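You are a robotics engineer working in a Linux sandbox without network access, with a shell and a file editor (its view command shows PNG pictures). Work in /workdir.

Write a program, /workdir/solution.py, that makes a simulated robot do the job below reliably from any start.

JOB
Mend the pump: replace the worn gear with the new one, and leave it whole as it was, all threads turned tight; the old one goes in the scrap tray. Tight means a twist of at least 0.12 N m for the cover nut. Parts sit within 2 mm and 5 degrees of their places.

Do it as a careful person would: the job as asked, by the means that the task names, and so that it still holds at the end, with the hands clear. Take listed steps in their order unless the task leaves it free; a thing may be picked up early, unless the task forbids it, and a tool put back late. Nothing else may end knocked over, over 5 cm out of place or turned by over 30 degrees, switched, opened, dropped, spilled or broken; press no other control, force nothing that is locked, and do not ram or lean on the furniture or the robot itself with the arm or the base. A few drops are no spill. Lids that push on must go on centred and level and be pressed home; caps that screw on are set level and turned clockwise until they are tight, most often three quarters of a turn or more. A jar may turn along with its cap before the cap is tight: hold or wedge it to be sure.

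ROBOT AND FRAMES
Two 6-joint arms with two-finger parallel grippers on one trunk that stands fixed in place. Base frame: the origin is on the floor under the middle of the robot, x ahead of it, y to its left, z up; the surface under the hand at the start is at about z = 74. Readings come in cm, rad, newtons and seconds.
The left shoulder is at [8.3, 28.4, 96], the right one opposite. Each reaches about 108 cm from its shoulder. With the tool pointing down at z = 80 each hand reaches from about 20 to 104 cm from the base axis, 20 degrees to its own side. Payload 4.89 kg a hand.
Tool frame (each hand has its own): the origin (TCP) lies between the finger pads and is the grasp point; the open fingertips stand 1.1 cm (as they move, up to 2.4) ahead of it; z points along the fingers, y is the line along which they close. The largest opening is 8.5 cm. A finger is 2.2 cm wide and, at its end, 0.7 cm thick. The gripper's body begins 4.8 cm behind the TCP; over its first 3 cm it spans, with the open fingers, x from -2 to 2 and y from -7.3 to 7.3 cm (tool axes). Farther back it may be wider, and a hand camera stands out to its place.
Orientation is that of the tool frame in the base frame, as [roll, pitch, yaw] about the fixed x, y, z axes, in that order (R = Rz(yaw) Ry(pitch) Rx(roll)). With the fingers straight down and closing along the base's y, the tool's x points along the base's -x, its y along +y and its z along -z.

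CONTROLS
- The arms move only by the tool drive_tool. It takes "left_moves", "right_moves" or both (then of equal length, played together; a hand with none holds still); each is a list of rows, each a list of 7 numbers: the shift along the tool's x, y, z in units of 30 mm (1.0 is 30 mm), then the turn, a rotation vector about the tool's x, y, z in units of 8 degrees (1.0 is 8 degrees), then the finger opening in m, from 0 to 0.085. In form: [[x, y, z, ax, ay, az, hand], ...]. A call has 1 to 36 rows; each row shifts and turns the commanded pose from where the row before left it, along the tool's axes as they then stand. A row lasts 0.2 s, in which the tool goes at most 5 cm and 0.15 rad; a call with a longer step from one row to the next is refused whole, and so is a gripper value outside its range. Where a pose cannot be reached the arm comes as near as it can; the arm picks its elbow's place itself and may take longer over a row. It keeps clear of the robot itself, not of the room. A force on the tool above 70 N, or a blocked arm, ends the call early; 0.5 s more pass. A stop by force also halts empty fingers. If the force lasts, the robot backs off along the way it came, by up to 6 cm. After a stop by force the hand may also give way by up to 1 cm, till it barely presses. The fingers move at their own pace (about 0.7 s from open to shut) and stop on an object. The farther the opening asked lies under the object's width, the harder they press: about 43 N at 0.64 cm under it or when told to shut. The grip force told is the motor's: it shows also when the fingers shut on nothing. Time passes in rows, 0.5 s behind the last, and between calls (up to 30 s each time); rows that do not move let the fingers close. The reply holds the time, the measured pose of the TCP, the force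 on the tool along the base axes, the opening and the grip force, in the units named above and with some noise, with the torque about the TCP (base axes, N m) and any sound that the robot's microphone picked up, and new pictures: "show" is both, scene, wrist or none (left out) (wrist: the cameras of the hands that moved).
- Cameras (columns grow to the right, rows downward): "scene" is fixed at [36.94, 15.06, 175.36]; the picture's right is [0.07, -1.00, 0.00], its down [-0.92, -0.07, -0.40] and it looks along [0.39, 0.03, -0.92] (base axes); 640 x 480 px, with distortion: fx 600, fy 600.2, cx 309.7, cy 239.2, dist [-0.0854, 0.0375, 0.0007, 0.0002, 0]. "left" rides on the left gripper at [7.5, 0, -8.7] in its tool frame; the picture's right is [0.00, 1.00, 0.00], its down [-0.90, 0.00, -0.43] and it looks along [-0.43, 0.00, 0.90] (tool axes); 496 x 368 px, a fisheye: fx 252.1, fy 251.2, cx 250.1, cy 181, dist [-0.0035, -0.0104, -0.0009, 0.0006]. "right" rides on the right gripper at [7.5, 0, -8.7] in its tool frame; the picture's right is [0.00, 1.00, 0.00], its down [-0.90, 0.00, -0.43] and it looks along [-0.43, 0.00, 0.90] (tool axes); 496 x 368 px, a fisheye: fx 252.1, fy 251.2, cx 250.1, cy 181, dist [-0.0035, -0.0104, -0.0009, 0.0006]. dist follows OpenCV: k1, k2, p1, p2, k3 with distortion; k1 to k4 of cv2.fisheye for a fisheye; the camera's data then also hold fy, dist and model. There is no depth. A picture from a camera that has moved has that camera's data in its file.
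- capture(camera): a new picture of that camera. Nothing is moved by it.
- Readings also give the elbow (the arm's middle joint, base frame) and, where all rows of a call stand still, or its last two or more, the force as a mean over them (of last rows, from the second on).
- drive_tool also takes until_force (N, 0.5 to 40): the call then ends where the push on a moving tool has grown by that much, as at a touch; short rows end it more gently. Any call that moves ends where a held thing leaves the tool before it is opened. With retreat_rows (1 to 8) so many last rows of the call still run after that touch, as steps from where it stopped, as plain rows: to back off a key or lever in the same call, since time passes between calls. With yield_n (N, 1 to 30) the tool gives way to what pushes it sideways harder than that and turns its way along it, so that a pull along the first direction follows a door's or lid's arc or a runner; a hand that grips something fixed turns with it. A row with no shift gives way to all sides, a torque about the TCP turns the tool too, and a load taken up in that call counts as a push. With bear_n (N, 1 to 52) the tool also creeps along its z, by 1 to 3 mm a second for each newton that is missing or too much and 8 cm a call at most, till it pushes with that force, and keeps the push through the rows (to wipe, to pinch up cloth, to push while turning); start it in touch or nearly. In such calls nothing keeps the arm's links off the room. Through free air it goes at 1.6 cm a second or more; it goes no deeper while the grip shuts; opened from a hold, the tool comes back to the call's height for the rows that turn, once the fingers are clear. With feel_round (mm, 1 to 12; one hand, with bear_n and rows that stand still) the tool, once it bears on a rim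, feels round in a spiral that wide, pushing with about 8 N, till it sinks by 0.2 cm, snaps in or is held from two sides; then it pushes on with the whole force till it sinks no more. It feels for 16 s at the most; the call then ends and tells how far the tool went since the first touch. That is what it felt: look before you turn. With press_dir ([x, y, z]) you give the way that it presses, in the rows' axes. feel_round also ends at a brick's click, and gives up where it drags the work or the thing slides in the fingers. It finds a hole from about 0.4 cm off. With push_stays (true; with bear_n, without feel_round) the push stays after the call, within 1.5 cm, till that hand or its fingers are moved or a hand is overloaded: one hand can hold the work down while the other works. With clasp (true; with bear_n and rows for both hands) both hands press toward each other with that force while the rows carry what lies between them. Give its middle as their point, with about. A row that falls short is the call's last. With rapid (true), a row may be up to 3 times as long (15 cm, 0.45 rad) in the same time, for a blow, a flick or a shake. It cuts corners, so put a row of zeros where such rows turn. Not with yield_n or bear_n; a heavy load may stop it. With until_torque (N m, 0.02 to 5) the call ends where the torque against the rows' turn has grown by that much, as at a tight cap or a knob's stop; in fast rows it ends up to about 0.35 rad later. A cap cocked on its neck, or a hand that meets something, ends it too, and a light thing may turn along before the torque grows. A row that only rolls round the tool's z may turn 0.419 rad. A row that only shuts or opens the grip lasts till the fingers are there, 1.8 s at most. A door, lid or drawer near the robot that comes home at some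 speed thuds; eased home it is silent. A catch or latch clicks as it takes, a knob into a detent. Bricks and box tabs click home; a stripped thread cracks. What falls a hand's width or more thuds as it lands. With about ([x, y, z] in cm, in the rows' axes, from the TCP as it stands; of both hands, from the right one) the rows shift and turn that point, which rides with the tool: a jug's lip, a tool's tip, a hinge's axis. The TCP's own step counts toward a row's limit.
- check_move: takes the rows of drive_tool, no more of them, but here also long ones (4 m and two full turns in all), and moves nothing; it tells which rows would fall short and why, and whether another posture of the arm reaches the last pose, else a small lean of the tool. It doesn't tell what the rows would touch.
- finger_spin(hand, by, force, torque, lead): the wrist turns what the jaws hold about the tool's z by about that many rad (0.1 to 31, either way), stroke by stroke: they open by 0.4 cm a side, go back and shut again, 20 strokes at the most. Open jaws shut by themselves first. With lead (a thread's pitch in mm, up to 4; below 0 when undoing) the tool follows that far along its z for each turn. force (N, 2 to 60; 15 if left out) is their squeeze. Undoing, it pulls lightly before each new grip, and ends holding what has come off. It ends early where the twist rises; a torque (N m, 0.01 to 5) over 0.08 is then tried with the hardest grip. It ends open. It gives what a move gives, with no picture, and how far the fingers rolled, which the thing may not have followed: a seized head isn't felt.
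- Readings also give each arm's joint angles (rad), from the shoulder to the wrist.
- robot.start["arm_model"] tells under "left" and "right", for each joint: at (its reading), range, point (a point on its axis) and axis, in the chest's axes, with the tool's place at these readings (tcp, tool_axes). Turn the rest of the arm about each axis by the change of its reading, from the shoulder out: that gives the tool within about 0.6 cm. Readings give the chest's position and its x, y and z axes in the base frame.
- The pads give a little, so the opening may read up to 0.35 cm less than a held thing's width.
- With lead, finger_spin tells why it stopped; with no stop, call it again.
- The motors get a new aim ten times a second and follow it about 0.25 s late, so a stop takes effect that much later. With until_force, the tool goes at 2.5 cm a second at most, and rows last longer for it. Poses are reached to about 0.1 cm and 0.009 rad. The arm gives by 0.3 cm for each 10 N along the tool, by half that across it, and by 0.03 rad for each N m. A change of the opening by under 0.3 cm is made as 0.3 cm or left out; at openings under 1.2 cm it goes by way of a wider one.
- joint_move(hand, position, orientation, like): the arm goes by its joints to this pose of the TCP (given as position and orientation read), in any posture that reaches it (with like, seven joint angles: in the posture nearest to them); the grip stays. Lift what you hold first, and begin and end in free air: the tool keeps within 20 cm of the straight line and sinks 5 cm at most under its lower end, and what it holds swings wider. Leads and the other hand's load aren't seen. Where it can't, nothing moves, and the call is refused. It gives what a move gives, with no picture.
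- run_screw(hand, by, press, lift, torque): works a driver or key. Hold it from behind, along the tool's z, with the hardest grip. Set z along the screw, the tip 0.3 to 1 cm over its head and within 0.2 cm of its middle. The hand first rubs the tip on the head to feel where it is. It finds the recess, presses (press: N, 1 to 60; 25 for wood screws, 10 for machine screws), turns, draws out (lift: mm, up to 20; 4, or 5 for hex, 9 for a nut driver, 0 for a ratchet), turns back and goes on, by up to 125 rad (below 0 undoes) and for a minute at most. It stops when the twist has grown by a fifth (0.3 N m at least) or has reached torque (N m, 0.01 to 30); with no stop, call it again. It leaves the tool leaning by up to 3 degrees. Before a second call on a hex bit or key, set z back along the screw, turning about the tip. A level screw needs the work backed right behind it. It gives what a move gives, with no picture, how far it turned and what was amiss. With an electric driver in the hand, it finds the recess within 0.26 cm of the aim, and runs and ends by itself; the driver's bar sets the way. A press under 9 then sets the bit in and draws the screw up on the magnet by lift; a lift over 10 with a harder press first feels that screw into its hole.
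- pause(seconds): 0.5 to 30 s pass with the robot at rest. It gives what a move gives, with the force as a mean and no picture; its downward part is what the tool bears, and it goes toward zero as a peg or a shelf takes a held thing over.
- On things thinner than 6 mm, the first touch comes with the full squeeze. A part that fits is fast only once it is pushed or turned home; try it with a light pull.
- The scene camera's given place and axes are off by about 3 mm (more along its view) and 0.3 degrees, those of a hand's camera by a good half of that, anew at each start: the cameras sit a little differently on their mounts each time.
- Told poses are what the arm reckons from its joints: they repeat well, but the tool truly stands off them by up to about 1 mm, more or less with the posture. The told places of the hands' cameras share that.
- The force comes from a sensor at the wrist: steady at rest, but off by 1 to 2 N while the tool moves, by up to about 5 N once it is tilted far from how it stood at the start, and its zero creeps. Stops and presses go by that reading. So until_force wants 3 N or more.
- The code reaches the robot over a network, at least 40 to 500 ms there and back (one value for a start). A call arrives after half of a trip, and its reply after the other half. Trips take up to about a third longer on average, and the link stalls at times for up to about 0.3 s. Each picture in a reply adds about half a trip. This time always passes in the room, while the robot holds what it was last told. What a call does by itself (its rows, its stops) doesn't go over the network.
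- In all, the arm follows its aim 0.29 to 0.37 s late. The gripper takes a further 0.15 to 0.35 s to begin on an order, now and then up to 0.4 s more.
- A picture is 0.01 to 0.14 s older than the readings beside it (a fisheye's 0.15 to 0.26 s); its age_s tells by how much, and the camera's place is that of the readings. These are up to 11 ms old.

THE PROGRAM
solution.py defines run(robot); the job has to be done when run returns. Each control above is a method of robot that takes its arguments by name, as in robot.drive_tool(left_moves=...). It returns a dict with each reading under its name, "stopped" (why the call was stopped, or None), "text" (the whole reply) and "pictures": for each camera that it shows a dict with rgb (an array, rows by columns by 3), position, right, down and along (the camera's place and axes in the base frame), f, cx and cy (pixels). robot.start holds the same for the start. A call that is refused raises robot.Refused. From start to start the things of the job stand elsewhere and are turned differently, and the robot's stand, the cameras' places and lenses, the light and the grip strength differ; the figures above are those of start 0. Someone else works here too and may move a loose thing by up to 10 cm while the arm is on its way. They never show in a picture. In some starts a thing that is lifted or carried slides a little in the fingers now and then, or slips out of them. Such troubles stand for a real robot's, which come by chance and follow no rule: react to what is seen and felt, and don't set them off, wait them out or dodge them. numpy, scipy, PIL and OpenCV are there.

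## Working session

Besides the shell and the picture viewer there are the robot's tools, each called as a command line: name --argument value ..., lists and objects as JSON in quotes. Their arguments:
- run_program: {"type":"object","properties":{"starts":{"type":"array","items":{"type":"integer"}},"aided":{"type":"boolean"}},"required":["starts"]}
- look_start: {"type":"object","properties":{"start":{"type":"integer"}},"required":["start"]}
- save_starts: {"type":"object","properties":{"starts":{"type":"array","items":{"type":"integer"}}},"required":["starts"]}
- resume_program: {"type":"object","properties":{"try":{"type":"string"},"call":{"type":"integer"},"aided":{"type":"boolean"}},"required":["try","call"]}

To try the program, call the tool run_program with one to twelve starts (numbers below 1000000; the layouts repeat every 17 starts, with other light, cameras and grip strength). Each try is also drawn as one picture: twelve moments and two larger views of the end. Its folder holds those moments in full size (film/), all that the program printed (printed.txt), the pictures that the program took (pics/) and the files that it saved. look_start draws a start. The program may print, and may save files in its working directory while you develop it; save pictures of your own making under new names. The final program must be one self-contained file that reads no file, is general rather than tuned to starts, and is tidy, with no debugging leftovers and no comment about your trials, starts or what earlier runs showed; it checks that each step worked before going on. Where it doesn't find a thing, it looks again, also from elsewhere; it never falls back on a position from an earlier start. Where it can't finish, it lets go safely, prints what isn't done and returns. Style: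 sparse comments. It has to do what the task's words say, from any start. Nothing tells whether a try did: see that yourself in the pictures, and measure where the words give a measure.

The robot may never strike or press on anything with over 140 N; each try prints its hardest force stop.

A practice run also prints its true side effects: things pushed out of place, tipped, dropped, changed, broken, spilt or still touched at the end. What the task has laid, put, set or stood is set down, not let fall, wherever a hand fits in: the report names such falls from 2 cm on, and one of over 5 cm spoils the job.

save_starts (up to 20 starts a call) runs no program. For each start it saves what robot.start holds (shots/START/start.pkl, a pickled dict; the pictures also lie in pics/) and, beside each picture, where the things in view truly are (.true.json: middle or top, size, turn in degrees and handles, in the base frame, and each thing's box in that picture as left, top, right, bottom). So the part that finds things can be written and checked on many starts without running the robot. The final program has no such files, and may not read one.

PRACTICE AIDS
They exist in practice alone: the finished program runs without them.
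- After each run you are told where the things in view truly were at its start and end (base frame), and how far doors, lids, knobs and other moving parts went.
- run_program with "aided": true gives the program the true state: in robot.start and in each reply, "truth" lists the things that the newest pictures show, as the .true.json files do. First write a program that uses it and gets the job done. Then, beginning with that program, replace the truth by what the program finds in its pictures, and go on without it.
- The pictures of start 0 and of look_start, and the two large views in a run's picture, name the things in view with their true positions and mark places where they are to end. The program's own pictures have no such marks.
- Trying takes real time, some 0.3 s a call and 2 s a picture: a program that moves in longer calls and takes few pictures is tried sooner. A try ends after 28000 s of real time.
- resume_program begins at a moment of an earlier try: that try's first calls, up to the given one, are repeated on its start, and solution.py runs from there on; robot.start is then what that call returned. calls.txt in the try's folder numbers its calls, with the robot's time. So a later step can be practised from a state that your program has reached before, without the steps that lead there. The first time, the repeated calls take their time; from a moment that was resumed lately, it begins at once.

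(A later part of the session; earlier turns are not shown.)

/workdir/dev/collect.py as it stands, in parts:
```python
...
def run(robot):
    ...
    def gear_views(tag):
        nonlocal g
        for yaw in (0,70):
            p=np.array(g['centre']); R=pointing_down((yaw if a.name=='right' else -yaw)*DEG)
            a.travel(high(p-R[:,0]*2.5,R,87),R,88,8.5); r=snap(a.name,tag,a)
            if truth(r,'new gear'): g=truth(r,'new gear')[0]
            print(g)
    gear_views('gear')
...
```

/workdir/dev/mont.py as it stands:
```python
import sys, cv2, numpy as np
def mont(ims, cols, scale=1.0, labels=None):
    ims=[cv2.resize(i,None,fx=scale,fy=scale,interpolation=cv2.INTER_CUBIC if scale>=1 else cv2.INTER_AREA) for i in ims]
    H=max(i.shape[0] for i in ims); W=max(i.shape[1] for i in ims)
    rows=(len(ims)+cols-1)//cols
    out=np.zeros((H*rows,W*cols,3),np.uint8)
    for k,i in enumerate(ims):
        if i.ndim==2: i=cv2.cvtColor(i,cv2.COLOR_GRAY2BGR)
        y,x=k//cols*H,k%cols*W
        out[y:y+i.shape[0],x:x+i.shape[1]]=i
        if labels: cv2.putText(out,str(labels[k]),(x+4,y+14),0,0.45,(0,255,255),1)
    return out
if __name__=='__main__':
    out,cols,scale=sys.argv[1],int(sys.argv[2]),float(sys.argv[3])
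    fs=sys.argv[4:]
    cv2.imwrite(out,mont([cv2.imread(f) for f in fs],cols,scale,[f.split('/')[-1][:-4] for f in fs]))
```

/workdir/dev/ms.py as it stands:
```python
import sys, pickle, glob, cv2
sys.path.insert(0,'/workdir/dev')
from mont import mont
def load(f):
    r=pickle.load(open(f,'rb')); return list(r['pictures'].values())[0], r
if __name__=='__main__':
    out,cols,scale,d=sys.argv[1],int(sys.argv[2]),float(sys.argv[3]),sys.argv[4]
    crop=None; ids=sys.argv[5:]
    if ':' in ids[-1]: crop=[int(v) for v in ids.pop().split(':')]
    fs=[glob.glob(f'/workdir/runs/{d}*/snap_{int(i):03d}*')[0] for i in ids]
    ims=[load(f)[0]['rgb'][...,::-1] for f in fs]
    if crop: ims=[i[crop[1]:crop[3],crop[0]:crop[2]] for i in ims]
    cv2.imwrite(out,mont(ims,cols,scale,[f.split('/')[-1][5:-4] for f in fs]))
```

run_program --starts '[0,2,3,5,6,7,8,9,10,11,12,13]' --aided true

```text
start 0: the program ran to its end; ended at 56 s after 36 calls; force stops 0; side effects: none; picture: runs/014_start0/film.png
truly, at the start (base frame, cm): long drive gear middle [73.5, 26.8, 80.1], turned -90.0 degrees; new gear middle [83.6, 19.8, 77.1], turned -50.0 degrees; pump cover middle [73.5, 25.0, 81.2], turned -90.0 degrees; cover nut middle [73.5, 31.4, 81.7], turned -90.0 degrees; cover nut middle [73.5, 18.6, 81.7], turned -90.0 degrees; worn gear middle [73.5, 23.2, 79.1], turned -72.0 degrees; scrap tray top [73.5, -8.5, 74.4], turned -90.0 degrees; scrap tray middle [73.5, -8.5, 75.5], turned -90.0 degrees; wooden gear block middle [73.5, 6.0, 75.1], turned -90.0 degrees; steel parts tray middle [74.0, 51.5, 74.7], turned -90.0 degrees
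truly, at the end (base frame, cm): long drive gear middle [73.5, 26.8, 80.1], turned -90.0 degrees; new gear middle [54.3, 23.1, 76.6], turned 21.0 degrees; pump cover middle [73.5, 25.0, 81.2], turned -90.0 degrees; cover nut middle [73.5, 31.4, 81.7], turned -90.0 degrees; cover nut middle [73.5, 18.6, 81.7], turned -90.0 degrees; worn gear middle [73.5, 23.2, 79.1], turned -72.0 degrees; scrap tray top [73.5, -8.5, 74.4], turned -90.0 degrees
-90 102 [ 73.49  24.97 101.94] 87.19084263043636
-90 88 [73.5  25.06 88.03] 87.19246823526791
0 88 [73.5  25.06 88.05] -3.033063986365048
90 88 [73.5  25.04 87.99] -93.03709674206873
90 102 [ 73.47  24.94 101.97] -93.00969298093001
{'name': 'new gear', 'centre': [83.6, 19.8, 77.1], 'size': [4.3, 4.1, 6.3], 'yaw': -50.0, 'tilt': 0, 'foot_top_z': [74.0, 80.3]}
{'name': 'new gear', 'centre': [83.6, 19.8, 77.1], 'size': [4.3, 4.1, 6.3], 'yaw': -50.0, 'tilt': 0, 'foot_top_z': [74.0, 80.3]}
w 1.36
w 1.36 [ 0.8  0.1 -2.5] [{'name': 'new gear', 'centre': [73.5, 23.3, 88.3], 'size': [4.3, 4.1, 6.3], 'yaw': -50.0, 'tilt': 0, 'foot_top_z': [85.1, 91.4]}]
w 1.36 [-1.8  0.7 -2.9] [{'name': 'new gear', 'centre': [54.3, 22.8, 79.2], 'size': [4.3, 4.1, 6.3], 'yaw': 27.0, 'tilt': 35, 'foot_top_z': [74.9, 83.5]}]
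{'name': 'new gear', 'centre': [54.3, 23.1, 76.6], 'size': [4.3, 4.1, 6.3], 'yaw': 21.0, 'tilt': 45, 'foot_top_z': [72.3, 80.9]}
{'name': 'new gear', 'centre': [54.3, 23.1, 76.6], 'size': [4.3, 4.1, 6.3], 'yaw': 21.0, 'tilt': 45, 'foot_top_z': [72.3, 80.9]}

start 2: the program ran to its end; ended at 55 s after 36 calls; force stops 0; side effects: none; picture: runs/014_start2/film.png
truly, at the start (base frame, cm): long drive gear middle [73.5, -13.2, 80.1], turned -90.0 degrees; new gear middle [81.0, -14.7, 77.1], turned 57.0 degrees; pump cover middle [73.5, -15.0, 81.2], turned -90.0 degrees; cover nut middle [73.5, -8.6, 81.7], turned -90.0 degrees; cover nut middle [73.5, -21.4, 81.7], turned -90.0 degrees; worn gear middle [73.5, -16.8, 79.1], turned -72.0 degrees; scrap tray top [73.5, -48.5, 74.4], turned -90.0 degrees; wooden gear block middle [73.5, -34.0, 75.1], turned -90.0 degrees; scrap tray middle [73.5, -48.5, 75.5], turned -90.0 degrees
truly, at the end (base frame, cm): long drive gear middle [73.5, -13.2, 80.1], turned -90.0 degrees; new gear middle [54.4, -16.6, 76.1], turned -180.0 degrees; pump cover middle [73.5, -15.0, 81.2], turned -90.0 degrees; cover nut middle [73.5, -8.6, 81.7], turned -90.0 degrees; cover nut middle [73.5, -21.4, 81.7], turned -90.0 degrees; worn gear middle [73.5, -16.8, 79.1], turned -72.0 degrees; scrap tray top [73.5, -48.5, 74.4], turned -90.0 degrees
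-90 102 [ 73.5  -15.06 102.08] 101.17215579178064
-90 88 [ 73.5  -15.    87.98] 101.27746747136129
0 88 [ 73.49 -14.98  87.97] 10.918860905922129
90 88 [ 73.5  -15.05  87.97] -78.88390458507571
90 102 [ 73.49 -14.95 102.01] -78.82196518564874
{'name': 'new gear', 'centre': [81.0, -14.7, 77.1], 'size': [4.3, 4.1, 6.3], 'yaw': 57.0, 'tilt': 0, 'foot_top_z': [74.0, 80.3]}
{'name': 'new gear', 'centre': [81.0, -14.7, 77.1], 'size': [4.3, 4.1, 6.3], 'yaw': 57.0, 'tilt': 0, 'foot_top_z': [74.0, 80.3]}
w 1.4
w 1.4 [-0.4  0.1 -2.5] [{'name': 'new gear', 'centre': [73.5, -16.8, 88.2], 'size': [4.3, 4.1, 6.3], 'yaw': 56.0, 'tilt': 0, 'foot_top_z': [85.1, 91.4]}]
w 1.4 [-2.   0.9 -4. ] [{'name': 'new gear', 'centre': [54.1, -18.2, 80.3], 'size': [4.3, 4.1, 6.3], 'yaw': 153.0, 'tilt': 60, 'foot_top_z': [76.2, 84.3]}]
{'name': 'new gear', 'centre': [54.4, -16.6, 76.1], 'size': [4.3, 4.1, 6.3], 'yaw': -180.0, 'tilt': 90, 'foot_top_z': [73.2, 79.1]}
{'name': 'new gear', 'centre': [54.4, -16.6, 76.1], 'size': [4.3, 4.1, 6.3], 'yaw': -180.0, 'tilt': 90, 'foot_top_z': [73.2, 79.1]}

start 3: the program ran to its end; ended at 57 s after 36 calls; force stops 0; side effects: none; picture: runs/014_start3/film.png
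truly, at the start (base frame, cm): long drive gear middle [58.5, 21.8, 80.1], turned -90.0 degrees; new gear middle [43.5, 18.0, 77.1], turned 42.0 degrees; pump cover middle [58.5, 20.0, 81.2], turned -90.0 degrees; cover nut middle [58.5, 26.4, 81.7], turned -90.0 degrees; cover nut middle [58.5, 13.6, 81.7], turned -90.0 degrees; worn gear middle [58.5, 18.2, 79.1], turned -72.0 degrees; scrap tray top [58.5, -13.5, 74.4], turned -90.0 degrees; steel parts tray middle [59.0, 46.5, 74.7], turned -90.0 degrees; scrap tray middle [58.5, -13.5, 75.5], turned -90.0 degrees; wooden gear block middle [58.5, 1.0, 75.1], turned -90.0 degrees
truly, at the end (base frame, cm): long drive gear middle [58.5, 21.8, 80.1], turned -90.0 degrees; new gear middle [40.1, 17.7, 76.1], turned 156.0 degrees; pump cover middle [58.5, 20.0, 81.2], turned -90.0 degrees; cover nut middle [58.5, 26.4, 81.7], turned -90.0 degrees; cover nut middle [58.5, 13.6, 81.7], turned -90.0 degrees; worn gear middle [58.5, 18.2, 79.1], turned -72.0 degrees; scrap tray top [58.5, -13.5, 74.4], turned -90.0 degrees; steel parts tray middle [59.0, 46.5, 74.7], turned -90.0 degrees; scrap tray middle [58.5, -13.5, 75.5], turned -90.0 degrees
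-90 102 [ 58.52  19.95 102.05] 81.16539187600452
-90 88 [58.47 20.   87.94] 81.16825829575836
0 88 [58.45 20.   87.98] -9.50960555275164
90 88 [58.54 19.94 88.02] -99.28570133690201
90 102 [ 58.43  20.06 102.07] -98.93705219162008
{'name': 'new gear', 'centre': [43.5, 18.0, 77.1], 'size': [4.3, 4.1, 6.3], 'yaw': 42.0, 'tilt': 0, 'foot_top_z': [74.0, 80.3]}
{'name': 'new gear', 'centre': [43.5, 18.0, 77.1], 'size': [4.3, 4.1, 6.3], 'yaw': 42.0, 'tilt': 0, 'foot_top_z': [74.0, 80.3]}
w 1.4
w 1.4 [ 0.  -0.2 -2.6] [{'name': 'new gear', 'centre': [58.5, 18.2, 88.1], 'size': [4.3, 4.1, 6.3], 'yaw': 42.0, 'tilt': 0, 'foot_top_z': [85.0, 91.2]}]
w 1.4 [ 2.7  1.  -5.5] [{'name': 'new gear', 'centre': [39.4, 16.7, 80.2], 'size': [4.3, 4.1, 6.3], 'yaw': 149.0, 'tilt': 60, 'foot_top_z': [76.1, 84.4]}]
{'name': 'new gear', 'centre': [40.1, 17.7, 76.1], 'size': [4.3, 4.1, 6.3], 'yaw': 156.0, 'tilt': 90, 'foot_top_z': [73.1, 79.0]}
{'name': 'new gear', 'centre': [40.1, 17.7, 76.1], 'size': [4.3, 4.1, 6.3], 'yaw': 156.0, 'tilt': 90, 'foot_top_z': [73.1, 79.0]}

start 5: the program ran to its end; ended at 28 s after 17 calls; force stops 0; side effects: none; picture: runs/014_start5/film.png
truly, at the start (base frame, cm): long drive gear middle [58.5, 21.8, 80.1], turned -90.0 degrees; new gear middle [45.4, 11.6, 76.2], turned 40.0 degrees; pump cover middle [58.5, 20.0, 81.2], turned -90.0 degrees; cover nut middle [58.5, 26.4, 81.7], turned -90.0 degrees; cover nut middle [58.5, 13.6, 81.7], turned -90.0 degrees; worn gear middle [58.5, 18.2, 79.1], turned -72.0 degrees; scrap tray top [58.5, -13.5, 74.4], turned -90.0 degrees; scrap tray middle [58.5, -13.5, 75.5], turned -90.0 degrees; wooden gear block middle [49.7, 1.6, 75.1], turned -83.0 degrees; steel parts tray middle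 [59.0, 46.5, 74.7], turned -90.0 degrees; leaflet middle [81.9, 26.7, 87.3], turned -84.0 degrees
truly, at the end (base frame, cm): long drive gear middle [58.5, 21.8, 80.1], turned -90.0 degrees; new gear middle [45.4, 11.6, 76.2], turned 40.0 degrees; pump cover middle [58.5, 20.0, 81.2], turned -90.0 degrees; cover nut middle [58.5, 26.4, 81.7], turned -90.0 degrees; cover nut middle [58.5, 13.6, 81.7], turned -90.0 degrees; worn gear middle [58.5, 18.2, 79.1], turned -72.0 degrees; scrap tray top [58.5, -13.5, 74.4], turned -90.0 degrees; steel parts tray middle [59.0, 46.5, 74.7], turned -90.0 degrees; scrap tray middle [58.5, -13.5, 75.5], turned -90.0 degrees
-90 102 [ 58.5   20.1  101.98] 80.86006148681398
-90 88 [58.47 19.96 87.92] 80.71187865733361
0 88 [58.47 19.94 88.07] -9.207880593584207
90 88 [58.5  19.98 88.02] -99.29898703493919
90 102 [ 58.52  20.02 101.98] -99.03413920447538
{'name': 'new gear', 'centre': [45.4, 11.6, 76.2], 'size': [4.3, 4.1, 6.3], 'yaw': 40.0, 'tilt': 123, 'foot_top_z': [72.1, 80.4]}
{'name': 'new gear', 'centre': [45.4, 11.6, 76.2], 'size': [4.3, 4.1, 6.3], 'yaw': 40.0, 'tilt': 123, 'foot_top_z': [72.1, 80.4]}

start 6: the program ran to its end; ended at 56 s after 36 calls; force stops 0; side effects: none; picture: runs/014_start6/film.png
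truly, at the start (base frame, cm): long drive gear middle [78.5, 1.8, 80.1], turned -90.0 degrees; new gear middle [74.0, -11.9, 77.1], turned 48.0 degrees; pump cover middle [78.5, 0.0, 81.2], turned -90.0 degrees; cover nut middle [78.5, 6.4, 81.7], turned -90.0 degrees; cover nut middle [78.5, -6.4, 81.7], turned -90.0 degrees; worn gear middle [78.5, -1.8, 79.1], turned -72.0 degrees; scrap tray top [78.5, -33.5, 74.4], turned -90.0 degrees; wooden gear block middle [78.5, -19.0, 75.1], turned -90.0 degrees; scrap tray middle [78.5, -33.5, 75.5], turned -90.0 degrees; steel parts tray middle [79.0, 26.5, 74.7], turned -90.0 degrees
truly, at the end (base frame, cm): long drive gear middle [78.5, 1.8, 80.1], turned -90.0 degrees; new gear middle [58.6, 2.0, 76.6], turned -12.0 degrees; pump cover middle [78.5, 0.0, 81.2], turned -90.0 degrees; cover nut middle [78.5, 6.4, 81.7], turned -90.0 degrees; cover nut middle [78.5, -6.4, 81.7], turned -90.0 degrees; worn gear middle [78.5, -1.8, 79.1], turned -72.0 degrees; scrap tray top [78.5, -33.5, 74.4], turned -90.0 degrees
-90 102 [7.8490e+01 2.0000e-02 1.0199e+02] 110.75946851182675
-90 88 [7.857e+01 1.000e-02 8.797e+01] 110.64617909435627
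0 88 [7.848e+01 3.000e-02 8.798e+01] 21.039934507090614
90 88 [7.849e+01 2.000e-02 8.803e+01] -69.02524434757976
90 102 [ 78.49   0.   101.94] -69.04398772160788
{'name': 'new gear', 'centre': [74.0, -11.9, 77.1], 'size': [4.3, 4.1, 6.3], 'yaw': 48.0, 'tilt': 0, 'foot_top_z': [74.0, 80.3]}
{'name': 'new gear', 'centre': [74.0, -11.9, 77.1], 'size': [4.3, 4.1, 6.3], 'yaw': 48.0, 'tilt': 0, 'foot_top_z': [74.0, 80.3]}
w 1.36
w 1.36 [ 0.  -0.2 -2.5] [{'name': 'new gear', 'centre': [78.6, -1.8, 88.2], 'size': [4.3, 4.1, 6.3], 'yaw': 48.0, 'tilt': 0, 'foot_top_z': [85.0, 91.3]}]
w 1.36 [ 0.4  0.4 -2.6] [{'name': 'new gear', 'centre': [58.8, 2.0, 78.9], 'size': [4.3, 4.1, 6.3], 'yaw': -18.0, 'tilt': 35, 'foot_top_z': [74.6, 83.1]}]
{'name': 'new gear', 'centre': [58.6, 2.0, 76.6], 'size': [4.3, 4.1, 6.3], 'yaw': -12.0, 'tilt': 44, 'foot_top_z': [72.4, 80.9]}
{'name': 'new gear', 'centre': [58.6, 2.0, 76.6], 'size': [4.3, 4.1, 6.3], 'yaw': -12.0, 'tilt': 44, 'foot_top_z': [72.4, 80.9]}

start 7: the program ran to its end; ended at 53 s after 36 calls; force stops 0; side effects: none; picture: runs/014_start7/film.png
truly, at the start (base frame, cm): long drive gear middle [78.5, -18.2, 80.1], turned -90.0 degrees; new gear middle [89.8, -11.4, 77.1], turned 52.0 degrees; pump cover middle [78.5, -20.0, 81.2], turned -90.0 degrees; cover nut middle [78.5, -13.6, 81.7], turned -90.0 degrees; cover nut middle [78.5, -26.4, 81.7], turned -90.0 degrees; worn gear middle [78.5, -21.8, 79.1], turned -72.0 degrees; scrap tray top [78.5, -53.5, 74.4], turned -90.0 degrees; scrap tray middle [78.5, -53.5, 75.5], turned -90.0 degrees; wooden gear block middle [78.5, -39.0, 75.1], turned -90.0 degrees; steel parts tray middle [79.0, 6.5, 74.7], turned -90.0 degrees
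truly, at the end (base frame, cm): long drive gear middle [78.5, -18.2, 80.1], turned -90.0 degrees; new gear middle [59.1, -18.1, 76.6], turned -15.0 degrees; pump cover middle [78.5, -20.0, 81.2], turned -90.0 degrees; cover nut middle [78.5, -13.6, 81.7], turned -90.0 degrees; cover nut middle [78.5, -26.4, 81.7], turned -90.0 degrees; worn gear middle [78.5, -21.8, 79.1], turned -72.0 degrees; scrap tray top [78.5, -53.5, 74.4], turned -90.0 degrees
-90 102 [ 78.48 -19.96 101.99] 96.89377867232226
-90 88 [ 78.49 -19.94  87.99] 96.78166499101542
0 88 [ 78.45 -20.09  87.94] 6.328771333995107
90 88 [ 78.54 -19.95  88.02] -83.22975589210397
90 102 [ 78.51 -19.95 101.99] -83.05513230940818
{'name': 'new gear', 'centre': [89.8, -11.4, 77.1], 'size': [4.3, 4.1, 6.3], 'yaw': 52.0, 'tilt': 0, 'foot_top_z': [74.0, 80.3]}
{'name': 'new gear', 'centre': [89.8, -11.4, 77.1], 'size': [4.3, 4.1, 6.3], 'yaw': 52.0, 'tilt': 0, 'foot_top_z': [74.0, 80.3]}
w 1.36
w 1.36 [ 0.1  0.3 -2.5] [{'name': 'new gear', 'centre': [78.5, -21.8, 88.1], 'size': [4.3, 4.1, 6.3], 'yaw': 52.0, 'tilt': 0, 'foot_top_z': [85.0, 91.2]}]
w 1.36 [ 1.7  0.5 -2.4] [{'name': 'new gear', 'centre': [59.1, -17.8, 79.1], 'size': [4.3, 4.1, 6.3], 'yaw': -20.0, 'tilt': 35, 'foot_top_z': [74.9, 83.4]}]
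{'name': 'new gear', 'centre': [59.1, -18.1, 76.6], 'size': [4.3, 4.1, 6.3], 'yaw': -15.0, 'tilt': 44, 'foot_top_z': [72.4, 80.9]}
{'name': 'new gear', 'centre': [59.1, -18.1, 76.6], 'size': [4.3, 4.1, 6.3], 'yaw': -15.0, 'tilt': 44, 'foot_top_z': [72.4, 80.9]}

start 8: the program ran to its end; ended at 43 s after 36 calls; force stops 0; side effects: none; picture: runs/014_start8/film.png
truly, at the start (base frame, cm): long drive gear middle [63.5, 26.8, 80.1], turned -90.0 degrees; new gear middle [49.9, 10.6, 77.1], turned 54.0 degrees; pump cover middle [63.5, 25.0, 81.2], turned -90.0 degrees; cover nut middle [63.5, 31.4, 81.7], turned -90.0 degrees; cover nut middle [63.5, 18.6, 81.7], turned -90.0 degrees; worn gear middle [63.5, 23.2, 79.1], turned -72.0 degrees; scrap tray top [63.5, -8.5, 74.4], turned -90.0 degrees; steel parts tray middle [64.0, 51.5, 74.7], turned -90.0 degrees; scrap tray middle [63.5, -8.5, 75.5], turned -90.0 degrees; wooden gear block middle [63.5, 6.0, 75.1], turned -90.0 degrees
truly, at the end (base frame, cm): long drive gear middle [63.5, 26.8, 80.1], turned -90.0 degrees; new gear middle [43.7, 26.9, 76.6], turned -4.0 degrees; pump cover middle [63.5, 25.0, 81.2], turned -90.0 degrees; cover nut middle [63.5, 31.4, 81.7], turned -90.0 degrees; cover nut middle [63.5, 18.6, 81.7], turned -90.0 degrees; worn gear middle [63.5, 23.2, 79.1], turned -72.0 degrees; scrap tray top [63.5, -8.5, 74.4], turned -90.0 degrees; steel parts tray middle [64.0, 51.5, 74.7], turned -90.0 degrees
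-90 102 [ 63.45  25.01 102.02] 86.41328211612156
-90 88 [63.51 25.01 88.06] 86.54007281609258
0 88 [63.5  24.99 87.98] -3.95257286813496
90 88 [63.49 24.98 87.98] -93.65810794211237
90 102 [ 63.46  25.01 101.98] -93.51899174136764
{'name': 'new gear', 'centre': [49.9, 10.6, 77.1], 'size': [4.3, 4.1, 6.3], 'yaw': 54.0, 'tilt': 0, 'foot_top_z': [74.0, 80.3]}
{'name': 'new gear', 'centre': [49.9, 10.6, 77.1], 'size': [4.3, 4.1, 6.3], 'yaw': 54.0, 'tilt': 0, 'foot_top_z': [74.0, 80.3]}
w 1.37
w 1.37 [ 0.  -0.1 -2.5] [{'name': 'new gear', 'centre': [63.5, 23.3, 88.3], 'size': [4.3, 4.1, 6.3], 'yaw': 54.0, 'tilt': 0, 'foot_top_z': [85.2, 91.5]}]
w 1.37 [-0.6  0.1 -3.5] [{'name': 'new gear', 'centre': [43.6, 27.0, 79.2], 'size': [4.3, 4.1, 6.3], 'yaw': -8.0, 'tilt': 35, 'foot_top_z': [75.0, 83.4]}]
{'name': 'new gear', 'centre': [43.7, 26.9, 76.6], 'size': [4.3, 4.1, 6.3], 'yaw': -4.0, 'tilt': 45, 'foot_top_z': [72.3, 80.9]}
{'name': 'new gear', 'centre': [43.7, 26.9, 76.6], 'size': [4.3, 4.1, 6.3], 'yaw': -4.0, 'tilt': 45, 'foot_top_z': [72.3, 80.9]}

start 9: the program ran to its end; ended at 45 s after 36 calls; force stops 0; side effects: none; picture: runs/014_start9/film.png
truly, at the start (base frame, cm): long drive gear middle [58.5, 21.8, 80.1], turned -90.0 degrees; new gear middle [43.4, 0.0, 77.1], turned -119.0 degrees; pump cover middle [58.5, 20.0, 81.2], turned -90.0 degrees; cover nut middle [58.5, 26.4, 81.7], turned -90.0 degrees; cover nut middle [58.5, 13.6, 81.7], turned -90.0 degrees; worn gear middle [58.5, 18.2, 79.1], turned -72.0 degrees; scrap tray top [58.5, -13.5, 74.4], turned -90.0 degrees; scrap tray middle [58.5, -13.5, 75.5], turned -90.0 degrees; wooden gear block middle [58.5, 1.0, 75.1], turned -90.0 degrees; steel parts tray middle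 [59.0, 46.5, 74.7], turned -90.0 degrees; leaflet middle [85.2, 27.0, 87.3], turned -98.0 degrees
truly, at the end (base frame, cm): long drive gear middle [58.5, 21.8, 80.1], turned -90.0 degrees; new gear middle [38.2, 18.4, 76.6], turned -59.0 degrees; pump cover middle [58.5, 20.0, 81.2], turned -90.0 degrees; cover nut middle [58.5, 26.4, 81.7], turned -90.0 degrees; cover nut middle [58.5, 13.6, 81.7], turned -90.0 degrees; worn gear middle [58.5, 18.2, 79.1], turned -72.0 degrees; scrap tray top [58.5, -13.5, 74.4], turned -90.0 degrees; steel parts tray middle [59.0, 46.5, 74.7], turned -90.0 degrees; scrap tray middle [58.5, -13.5, 75.5], turned -90.0 degrees
-90 102 [ 58.48  19.97 101.98] 80.99741612248509
-90 88 [58.54 19.99 87.96] 81.06633438245633
0 88 [58.53 19.99 87.98] -9.338564897880474
90 88 [58.53 20.01 87.99] -99.50617418906175
90 102 [ 58.5   20.01 102.04] -99.3471988975173
{'name': 'new gear', 'centre': [43.4, 0.0, 77.1], 'size': [4.3, 4.1, 6.3], 'yaw': -119.0, 'tilt': 0, 'foot_top_z': [74.0, 80.3]}
{'name': 'new gear', 'centre': [43.4, 0.0, 77.1], 'size': [4.3, 4.1, 6.3], 'yaw': -119.0, 'tilt': 0, 'foot_top_z': [74.0, 80.3]}
w 1.41
w 1.41 [-0.9 -0.4 -2.5] [{'name': 'new gear', 'centre': [58.5, 18.2, 88.1], 'size': [4.3, 4.1, 6.3], 'yaw': -119.0, 'tilt': 0, 'foot_top_z': [85.0, 91.3]}]
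w 1.41 [ 0.9  0.6 -2. ] [{'name': 'new gear', 'centre': [38.2, 18.2, 79.1], 'size': [4.3, 4.1, 6.3], 'yaw': -60.0, 'tilt': 35, 'foot_top_z': [74.9, 83.3]}]
{'name': 'new gear', 'centre': [38.2, 18.4, 76.6], 'size': [4.3, 4.1, 6.3], 'yaw': -59.0, 'tilt': 44, 'foot_top_z': [72.4, 80.9]}
{'name': 'new gear', 'centre': [38.2, 18.4, 76.6], 'size': [4.3, 4.1, 6.3], 'yaw': -59.0, 'tilt': 44, 'foot_top_z': [72.4, 80.9]}

start 10: the program ran to its end; ended at 46 s after 36 calls; force stops 0; side effects: none; picture: runs/014_start10/film.png
truly, at the start (base frame, cm): long drive gear middle [73.5, 26.8, 80.1], turned -90.0 degrees; new gear middle [60.2, 22.9, 77.1], turned -169.0 degrees; pump cover middle [73.5, 25.0, 81.2], turned -90.0 degrees; cover nut middle [73.5, 31.4, 81.7], turned -90.0 degrees; cover nut middle [73.5, 18.6, 81.7], turned -90.0 degrees; worn gear middle [73.5, 23.2, 79.1], turned -72.0 degrees; scrap tray top [73.5, -8.5, 74.4], turned -90.0 degrees; steel parts tray middle [74.0, 51.5, 74.7], turned -90.0 degrees; scrap tray middle [73.5, -8.5, 75.5], turned -90.0 degrees; wooden gear block middle [73.5, 6.0, 75.1], turned -90.0 degrees
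truly, at the end (base frame, cm): long drive gear middle [73.5, 26.8, 80.1], turned -90.0 degrees; new gear middle [53.9, 23.1, 76.6], turned -96.0 degrees; pump cover middle [73.5, 25.0, 81.2], turned -90.0 degrees; cover nut middle [73.5, 31.4, 81.7], turned -90.0 degrees; cover nut middle [73.5, 18.6, 81.7], turned -90.0 degrees; worn gear middle [73.5, 23.2, 79.1], turned -72.0 degrees; scrap tray top [73.5, -8.5, 74.4], turned -90.0 degrees
-90 102 [ 73.44  24.98 101.98] 86.98248406775653
-90 88 [73.5  25.01 88.04] 86.93956216004871
0 88 [73.49 25.01 88.03] -3.0304098150275602
90 88 [73.5  25.01 88.04] -93.26848356213945
90 102 [ 73.49  25.01 102.01] -93.15341182145299
{'name': 'new gear', 'centre': [60.2, 22.9, 77.1], 'size': [4.3, 4.1, 6.3], 'yaw': -169.0, 'tilt': 0, 'foot_top_z': [74.0, 80.3]}
{'name': 'new gear', 'centre': [60.2, 22.9, 77.1], 'size': [4.3, 4.1, 6.3], 'yaw': -169.0, 'tilt': 0, 'foot_top_z': [74.0, 80.3]}
w 1.39
w 1.39 [-0.7  0.4 -3.2] [{'name': 'new gear', 'centre': [73.5, 23.2, 88.2], 'size': [4.3, 4.1, 6.3], 'yaw': -169.0, 'tilt': 1, 'foot_top_z': [85.0, 91.3]}]
w 1.39 [ 0.3  0.  -2.4] [{'name': 'new gear', 'centre': [53.6, 23.0, 79.0], 'size': [4.3, 4.1, 6.3], 'yaw': -103.0, 'tilt': 35, 'foot_top_z': [75.1, 83.0]}]
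{'name': 'new gear', 'centre': [53.9, 23.1, 76.6], 'size': [4.3, 4.1, 6.3], 'yaw': -96.0, 'tilt': 44, 'foot_top_z': [72.5, 80.8]}
{'name': 'new gear', 'centre': [53.9, 23.1, 76.6], 'size': [4.3, 4.1, 6.3], 'yaw': -96.0, 'tilt': 44, 'foot_top_z': [72.5, 80.8]}

start 11: the program ran to its end; ended at 53 s after 36 calls; force stops 0; side effects: none; picture: runs/014_start11/film.png
truly, at the start (base frame, cm): long drive gear middle [68.5, 1.8, 80.1], turned -90.0 degrees; new gear middle [61.6, -3.8, 77.1], turned -14.0 degrees; pump cover middle [68.5, 0.0, 81.2], turned -90.0 degrees; cover nut middle [68.5, 6.4, 81.7], turned -90.0 degrees; cover nut middle [68.5, -6.4, 81.7], turned -90.0 degrees; worn gear middle [68.5, -1.8, 79.1], turned -72.0 degrees; scrap tray top [68.5, -33.5, 74.4], turned -90.0 degrees; scrap tray middle [68.5, -33.5, 75.5], turned -90.0 degrees; steel parts tray middle [69.0, 26.5, 74.7], turned -90.0 degrees; wooden gear block middle [68.5, -19.0, 75.1], turned -90.0 degrees; leaflet middle [99.0, 11.8, 87.3], turned -79.0 degrees
truly, at the end (base frame, cm): long drive gear middle [68.5, 1.8, 80.1], turned -90.0 degrees; new gear middle [48.9, 2.4, 76.1], turned -120.0 degrees; pump cover middle [68.5, 0.0, 81.2], turned -90.0 degrees; cover nut middle [68.5, 6.4, 81.7], turned -90.0 degrees; cover nut middle [68.5, -6.4, 81.7], turned -90.0 degrees; worn gear middle [68.5, -1.8, 79.1], turned -72.0 degrees; scrap tray top [68.5, -33.5, 74.4], turned -90.0 degrees; scrap tray middle [68.5, -33.5, 75.5], turned -90.0 degrees; steel parts tray middle [69.0, 26.5, 74.7], turned -90.0 degrees
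-90 102 [6.8530e+01 5.0000e-02 1.0192e+02] 113.78364091414984
-90 88 [ 6.848e+01 -7.000e-02  8.801e+01] 113.59061117304275
0 88 [6.852e+01 1.000e-02 8.803e+01] 23.410354735023578
90 88 [ 6.849e+01 -3.000e-02  8.793e+01] -66.34888827726732
90 102 [ 6.849e+01 -2.000e-02  1.020e+02] -66.09767103871486
{'name': 'new gear', 'centre': [61.6, -3.8, 77.1], 'size': [4.3, 4.1, 6.3], 'yaw': -14.0, 'tilt': 0, 'foot_top_z': [74.0, 80.3]}
{'name': 'new gear', 'centre': [61.6, -3.8, 77.1], 'size': [4.3, 4.1, 6.3], 'yaw': -14.0, 'tilt': 0, 'foot_top_z': [74.0, 80.3]}
w 1.4
w 1.4 [-0.3  0.4 -3. ] [{'name': 'new gear', 'centre': [68.6, -1.7, 88.2], 'size': [4.3, 4.1, 6.3], 'yaw': -14.0, 'tilt': 1, 'foot_top_z': [85.1, 91.4]}]
w 1.4 [ 0.1 -0.7 -2.8] [{'name': 'new gear', 'centre': [48.3, 3.0, 80.4], 'size': [4.3, 4.1, 6.3], 'yaw': -95.0, 'tilt': 60, 'foot_top_z': [76.5, 84.2]}]
{'name': 'new gear', 'centre': [48.9, 2.4, 76.1], 'size': [4.3, 4.1, 6.3], 'yaw': -120.0, 'tilt': 90, 'foot_top_z': [73.4, 78.7]}
{'name': 'new gear', 'centre': [48.9, 2.4, 76.1], 'size': [4.3, 4.1, 6.3], 'yaw': -120.0, 'tilt': 90, 'foot_top_z': [73.4, 78.7]}

start 12: the program ran to its end; ended at 58 s after 36 calls; force stops 0; side effects: none; picture: runs/014_start12/film.png
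truly, at the start (base frame, cm): long drive gear middle [78.5, 21.8, 80.1], turned -90.0 degrees; new gear middle [68.2, 9.5, 77.1], turned -43.0 degrees; pump cover middle [78.5, 20.0, 81.2], turned -90.0 degrees; cover nut middle [78.5, 26.4, 81.7], turned -90.0 degrees; cover nut middle [78.5, 13.6, 81.7], turned -90.0 degrees; worn gear middle [78.5, 18.2, 79.1], turned -72.0 degrees; scrap tray top [78.5, -13.5, 74.4], turned -90.0 degrees; steel parts tray middle [79.0, 46.5, 74.7], turned -90.0 degrees; scrap tray middle [78.5, -13.5, 75.5], turned -90.0 degrees; wooden gear block middle [78.5, 1.0, 75.1], turned -90.0 degrees
truly, at the end (base frame, cm): long drive gear middle [78.5, 21.8, 80.1], turned -90.0 degrees; new gear middle [61.5, 21.5, 76.1], turned 172.0 degrees; pump cover middle [78.5, 20.0, 81.2], turned -90.0 degrees; cover nut middle [78.5, 26.4, 81.7], turned -90.0 degrees; cover nut middle [78.5, 13.6, 81.7], turned -90.0 degrees; worn gear middle [78.5, 18.2, 79.1], turned -72.0 degrees; scrap tray top [78.5, -13.5, 74.4], turned -90.0 degrees
-90 102 [ 78.42  19.96 102.06] 83.37173175301731
-90 88 [78.57 20.02 88.03] 83.50196451708905
0 88 [78.5  19.95 88.04] -6.8250823356820245
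90 88 [78.49 19.97 87.93] -96.68109869662705
90 102 [ 78.45  20.   101.97] -96.57419171886019
{'name': 'new gear', 'centre': [68.2, 9.5, 77.1], 'size': [4.3, 4.1, 6.3], 'yaw': -43.0, 'tilt': 0, 'foot_top_z': [74.0, 80.3]}
{'name': 'new gear', 'centre': [68.2, 9.5, 77.1], 'size': [4.3, 4.1, 6.3], 'yaw': -43.0, 'tilt': 0, 'foot_top_z': [74.0, 80.3]}
w 1.4
w 1.4 [-0.1 -0.1 -2.1] [{'name': 'new gear', 'centre': [78.5, 18.2, 88.4], 'size': [4.3, 4.1, 6.3], 'yaw': -44.0, 'tilt': 0, 'foot_top_z': [85.2, 91.5]}]
w 1.4 [-0.2 -2.6 -0.9] [{'name': 'new gear', 'centre': [61.4, 22.8, 80.4], 'size': [4.3, 4.1, 6.3], 'yaw': 176.0, 'tilt': 60, 'foot_top_z': [76.3, 84.5]}]
{'name': 'new gear', 'centre': [61.5, 21.5, 76.1], 'size': [4.3, 4.1, 6.3], 'yaw': 172.0, 'tilt': 90, 'foot_top_z': [73.1, 79.0]}
{'name': 'new gear', 'centre': [61.5, 21.5, 76.1], 'size': [4.3, 4.1, 6.3], 'yaw': 172.0, 'tilt': 90, 'foot_top_z': [73.1, 79.0]}

start 13: the program ran to its end; ended at 56 s after 36 calls; force stops 0; side effects: none; picture: runs/014_start13/film.png
truly, at the start (base frame, cm): long drive gear middle [73.5, 6.8, 80.1], turned -90.0 degrees; new gear middle [63.4, 3.0, 77.1], turned 149.0 degrees; pump cover middle [73.5, 5.0, 81.2], turned -90.0 degrees; cover nut middle [73.5, 11.4, 81.7], turned -90.0 degrees; cover nut middle [73.5, -1.4, 81.7], turned -90.0 degrees; worn gear middle [73.5, 3.2, 79.1], turned -72.0 degrees; scrap tray top [73.5, -28.5, 74.4], turned -90.0 degrees; scrap tray middle [73.5, -28.5, 75.5], turned -90.0 degrees; steel parts tray middle [74.0, 31.5, 74.7], turned -90.0 degrees; wooden gear block middle [73.5, -14.0, 75.1], turned -90.0 degrees
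truly, at the end (base frame, cm): long drive gear middle [73.5, 6.8, 80.1], turned -90.0 degrees; new gear middle [54.9, 7.0, 76.6], turned 34.0 degrees; pump cover middle [73.5, 5.0, 81.2], turned -90.0 degrees; cover nut middle [73.5, 11.4, 81.7], turned -90.0 degrees; cover nut middle [73.5, -1.4, 81.7], turned -90.0 degrees; worn gear middle [73.5, 3.2, 79.1], turned -72.0 degrees; scrap tray top [73.5, -28.5, 74.4], turned -90.0 degrees
-90 102 [ 73.46   4.98 102.03] 71.08134567604617
-90 88 [73.55  4.98 88.04] 71.23993045677464
0 88 [73.54  4.96 88.05] -18.625645148401798
90 88 [73.48  5.03 87.99] -108.7270539110495
90 102 [ 73.52   4.99 101.98] -108.69480224276714
{'name': 'new gear', 'centre': [63.4, 3.0, 77.1], 'size': [4.3, 4.1, 6.3], 'yaw': 149.0, 'tilt': 0, 'foot_top_z': [74.0, 80.3]}
{'name': 'new gear', 'centre': [63.4, 3.0, 77.1], 'size': [4.3, 4.1, 6.3], 'yaw': 149.0, 'tilt': 0, 'foot_top_z': [74.0, 80.3]}
w 1.4
w 1.4 [-0.1  0.2 -2.7] [{'name': 'new gear', 'centre': [73.5, 3.2, 88.2], 'size': [4.3, 4.1, 6.3], 'yaw': 149.0, 'tilt': 1, 'foot_top_z': [85.0, 91.3]}]
w 1.4 [ 0.1 -0.4 -1. ] [{'name': 'new gear', 'centre': [55.4, 7.0, 79.2], 'size': [4.3, 4.1, 6.3], 'yaw': 28.0, 'tilt': 35, 'foot_top_z': [74.9, 83.4]}]
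{'name': 'new gear', 'centre': [54.9, 7.0, 76.6], 'size': [4.3, 4.1, 6.3], 'yaw': 34.0, 'tilt': 44, 'foot_top_z': [72.6, 80.7]}
{'name': 'new gear', 'centre': [54.9, 7.0, 76.6], 'size': [4.3, 4.1, 6.3], 'yaw': 34.0, 'tilt': 44, 'foot_top_z': [72.6, 80.7]}
```

```bash
cd /workdir && sed -i 's/^        print(yaw,z,a.place.*$//; s/^            print(g)$//; s/; print(.w.,a.width,a.force,truth(r,.new gear.))//; s/; print(.w.,a.width)//' dev/collect.py && cat src/00_head.py src/20_arm.py dev/collect.py > solution.py && python3 -c "import solution" && python3 dev/ms.py v/a.png 4 0.8 014_start0 0 1 2 3 4 5 6 7 8 9 10 11 12 13 14
```

```text
(no output)
```

run_program --starts '[14,15,16]' --aided true

```text
start 14: the program ran to its end; ended at 52 s after 36 calls; force stops 0; side effects: none; picture: runs/015_start14/film.png
truly, at the start (base frame, cm): long drive gear middle [63.5, 26.8, 80.1], turned -90.0 degrees; new gear middle [74.3, 21.7, 77.1], turned -73.0 degrees; pump cover middle [63.5, 25.0, 81.2], turned -90.0 degrees; cover nut middle [63.5, 31.4, 81.7], turned -90.0 degrees; cover nut middle [63.5, 18.6, 81.7], turned -90.0 degrees; worn gear middle [63.5, 23.2, 79.1], turned -72.0 degrees; scrap tray top [63.5, -8.5, 74.4], turned -90.0 degrees; wooden gear block middle [63.5, 6.0, 75.1], turned -90.0 degrees; scrap tray middle [63.5, -8.5, 75.5], turned -90.0 degrees; steel parts tray middle [64.0, 51.5, 74.7], turned -90.0 degrees; leaflet middle [92.6, 17.5, 87.3], turned -83.0 degrees
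truly, at the end (base frame, cm): long drive gear middle [63.5, 26.8, 80.1], turned -90.0 degrees; new gear middle [44.3, 22.9, 76.7], turned 3.0 degrees; pump cover middle [63.5, 25.0, 81.2], turned -90.0 degrees; cover nut middle [63.5, 31.4, 81.7], turned -90.0 degrees; cover nut middle [63.5, 18.6, 81.7], turned -90.0 degrees; worn gear middle [63.5, 23.2, 79.1], turned -72.0 degrees; scrap tray top [63.5, -8.5, 74.4], turned -90.0 degrees; steel parts tray middle [64.0, 51.5, 74.7], turned -90.0 degrees

start 15: the program ran to its end; ended at 50 s after 36 calls; force stops 0; side effects: none; picture: runs/015_start15/film.png
truly, at the start (base frame, cm): long drive gear middle [83.5, 16.8, 80.1], turned -90.0 degrees; new gear middle [76.3, 9.6, 77.1], turned -1.0 degrees; pump cover middle [83.5, 15.0, 81.2], turned -90.0 degrees; cover nut middle [83.5, 21.4, 81.7], turned -90.0 degrees; cover nut middle [83.5, 8.6, 81.7], turned -90.0 degrees; worn gear middle [83.5, 13.2, 79.1], turned -72.0 degrees; scrap tray top [83.5, -18.5, 74.4], turned -90.0 degrees; scrap tray middle [83.5, -18.5, 75.5], turned -90.0 degrees; steel parts tray middle [84.0, 41.5, 74.7], turned -90.0 degrees; wooden gear block middle [83.5, -4.0, 75.1], turned -90.0 degrees
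truly, at the end (base frame, cm): long drive gear middle [83.5, 16.8, 80.1], turned -90.0 degrees; new gear middle [63.7, 12.8, 76.1], turned 168.0 degrees; pump cover middle [83.5, 15.0, 81.2], turned -90.0 degrees; cover nut middle [83.5, 21.4, 81.7], turned -90.0 degrees; cover nut middle [83.5, 8.6, 81.7], turned -90.0 degrees; worn gear middle [83.5, 13.2, 79.1], turned -72.0 degrees; scrap tray top [83.5, -18.5, 74.4], turned -90.0 degrees

start 16: the program ran to its end; ended at 30 s after 17 calls; force stops 0; side effects: none; picture: runs/015_start16/film.png
truly, at the start (base frame, cm): long drive gear middle [83.5, 1.8, 80.1], turned -90.0 degrees; new gear middle [95.2, 13.8, 76.2], turned -29.0 degrees; pump cover middle [83.5, 0.0, 81.2], turned -90.0 degrees; cover nut middle [83.5, 6.4, 81.7], turned -90.0 degrees; cover nut middle [83.5, -6.4, 81.7], turned -90.0 degrees; worn gear middle [83.5, -1.8, 79.1], turned -72.0 degrees; scrap tray top [83.5, -33.5, 74.4], turned -90.0 degrees; wooden gear block middle [83.5, -19.0, 75.1], turned -90.0 degrees; scrap tray middle [83.5, -33.5, 75.5], turned -90.0 degrees
truly, at the end (base frame, cm): long drive gear middle [83.5, 1.8, 80.1], turned -90.0 degrees; new gear middle [95.2, 13.8, 76.2], turned -29.0 degrees; pump cover middle [83.5, 0.0, 81.2], turned -90.0 degrees; cover nut middle [83.5, 6.4, 81.7], turned -90.0 degrees; cover nut middle [83.5, -6.4, 81.7], turned -90.0 degrees; worn gear middle [83.5, -1.8, 79.1], turned -72.0 degrees; scrap tray top [83.5, -33.5, 74.4], turned -90.0 degrees
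```

View /workdir/v/a.png

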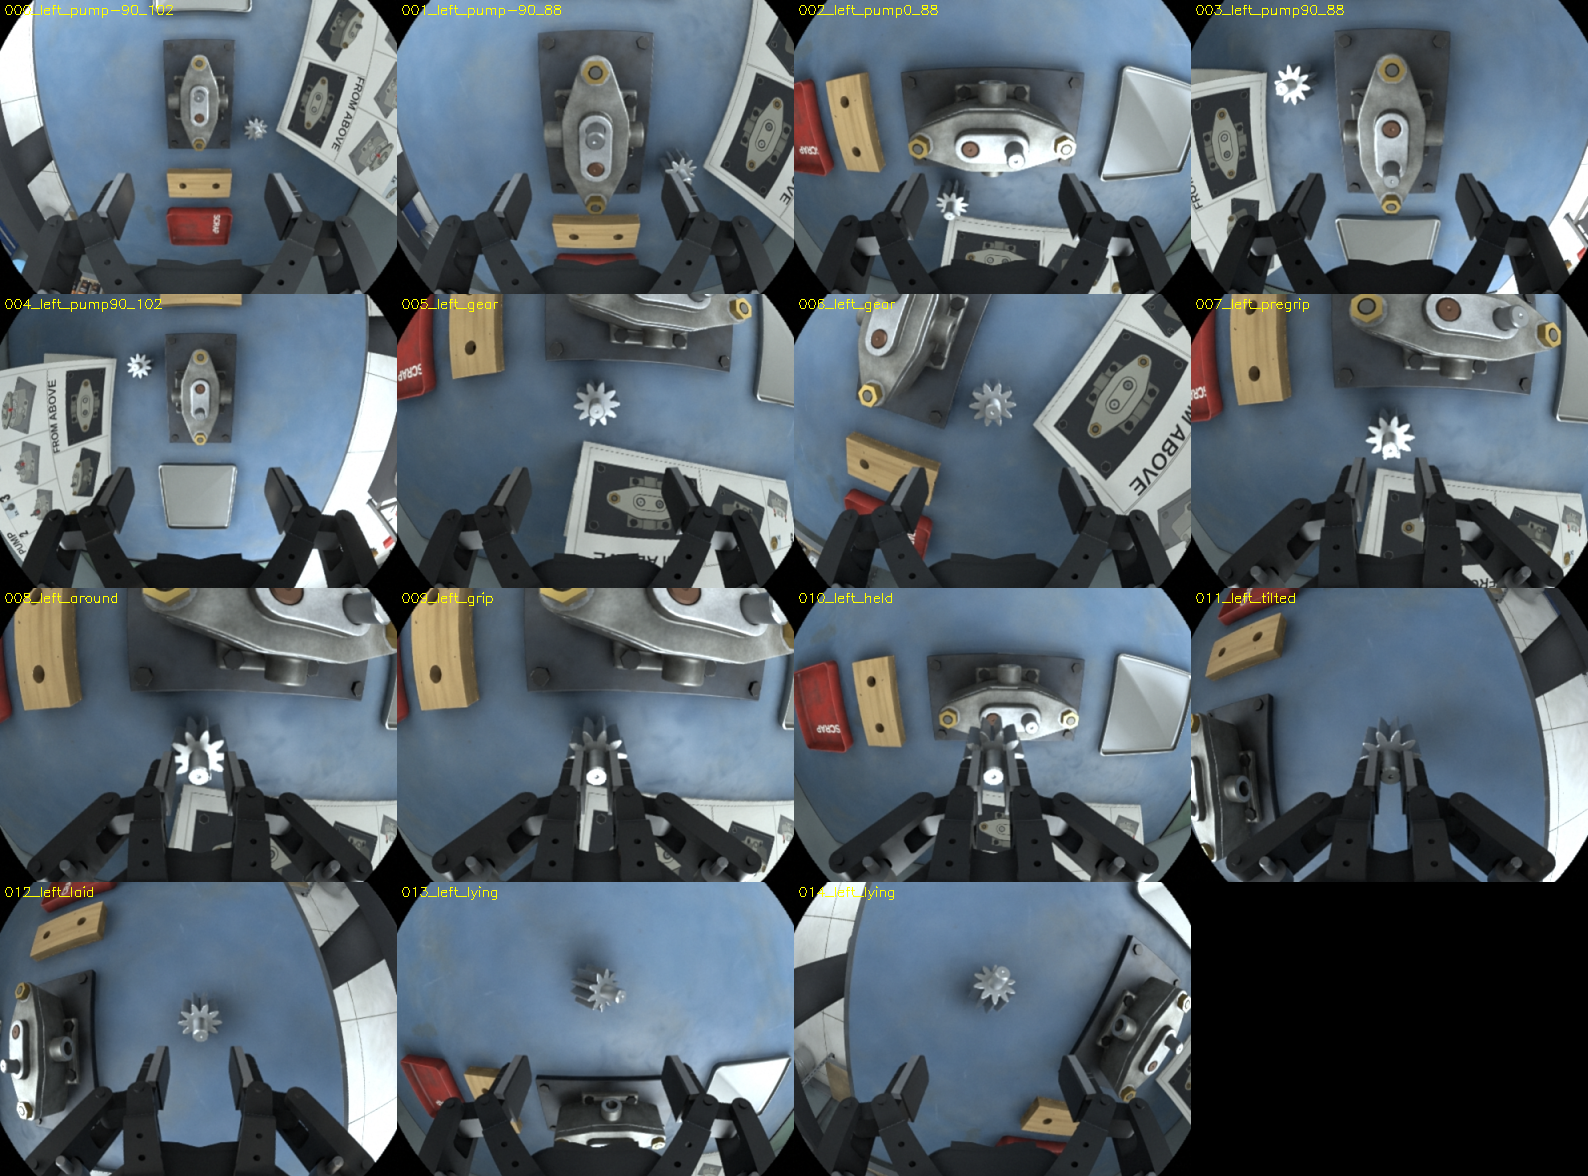

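```bash
cd /workdir && cat > dev/data.py <<'E'
import pickle, glob, re, sys
sys.path.insert(0,'/workdir/dev')
RUN={int(re.search(r'start(\d+)',d).group(1)):d for p in ('013','014','015') for d in glob.glob(f'/workdir/runs/{p}_start*')}
def snap(start,i,run=None):
    f=glob.glob(f'{run or RUN[start]}/snap_{i:03d}_*')
    if not f: return None,None
    r=pickle.load(open(f[0],'rb')); r['file']=f[0]; return list(r['pictures'].values())[0], r
def start(k): return pickle.load(open(f'{RUN[k]}/start.pkl','rb'))
def truth(r,name): return [t for t in r['truth'] if t['name']==name and 'centre' in t]
E
python3 - <<'E'
import sys; sys.path.insert(0,'dev')
from data import *; from mont import mont; import cv2
ims=[snap(k,1)[0]['rgb'][0:290,100:400,::-1] for k in range(17)]
cv2.imwrite('v/a.png',mont(ims,6,1.0,list(range(17))))
ims=[snap(k,5)[0]['rgb'][50:210,170:330,::-1] for k in range(17)]+[snap(k,6)[0]['rgb'][50:210,170:330,::-1] for k in range(17)]
cv2.imwrite('v/b.png',mont(ims,9,1.25,list(range(17))*2))
E
```

```text
(no output)
```

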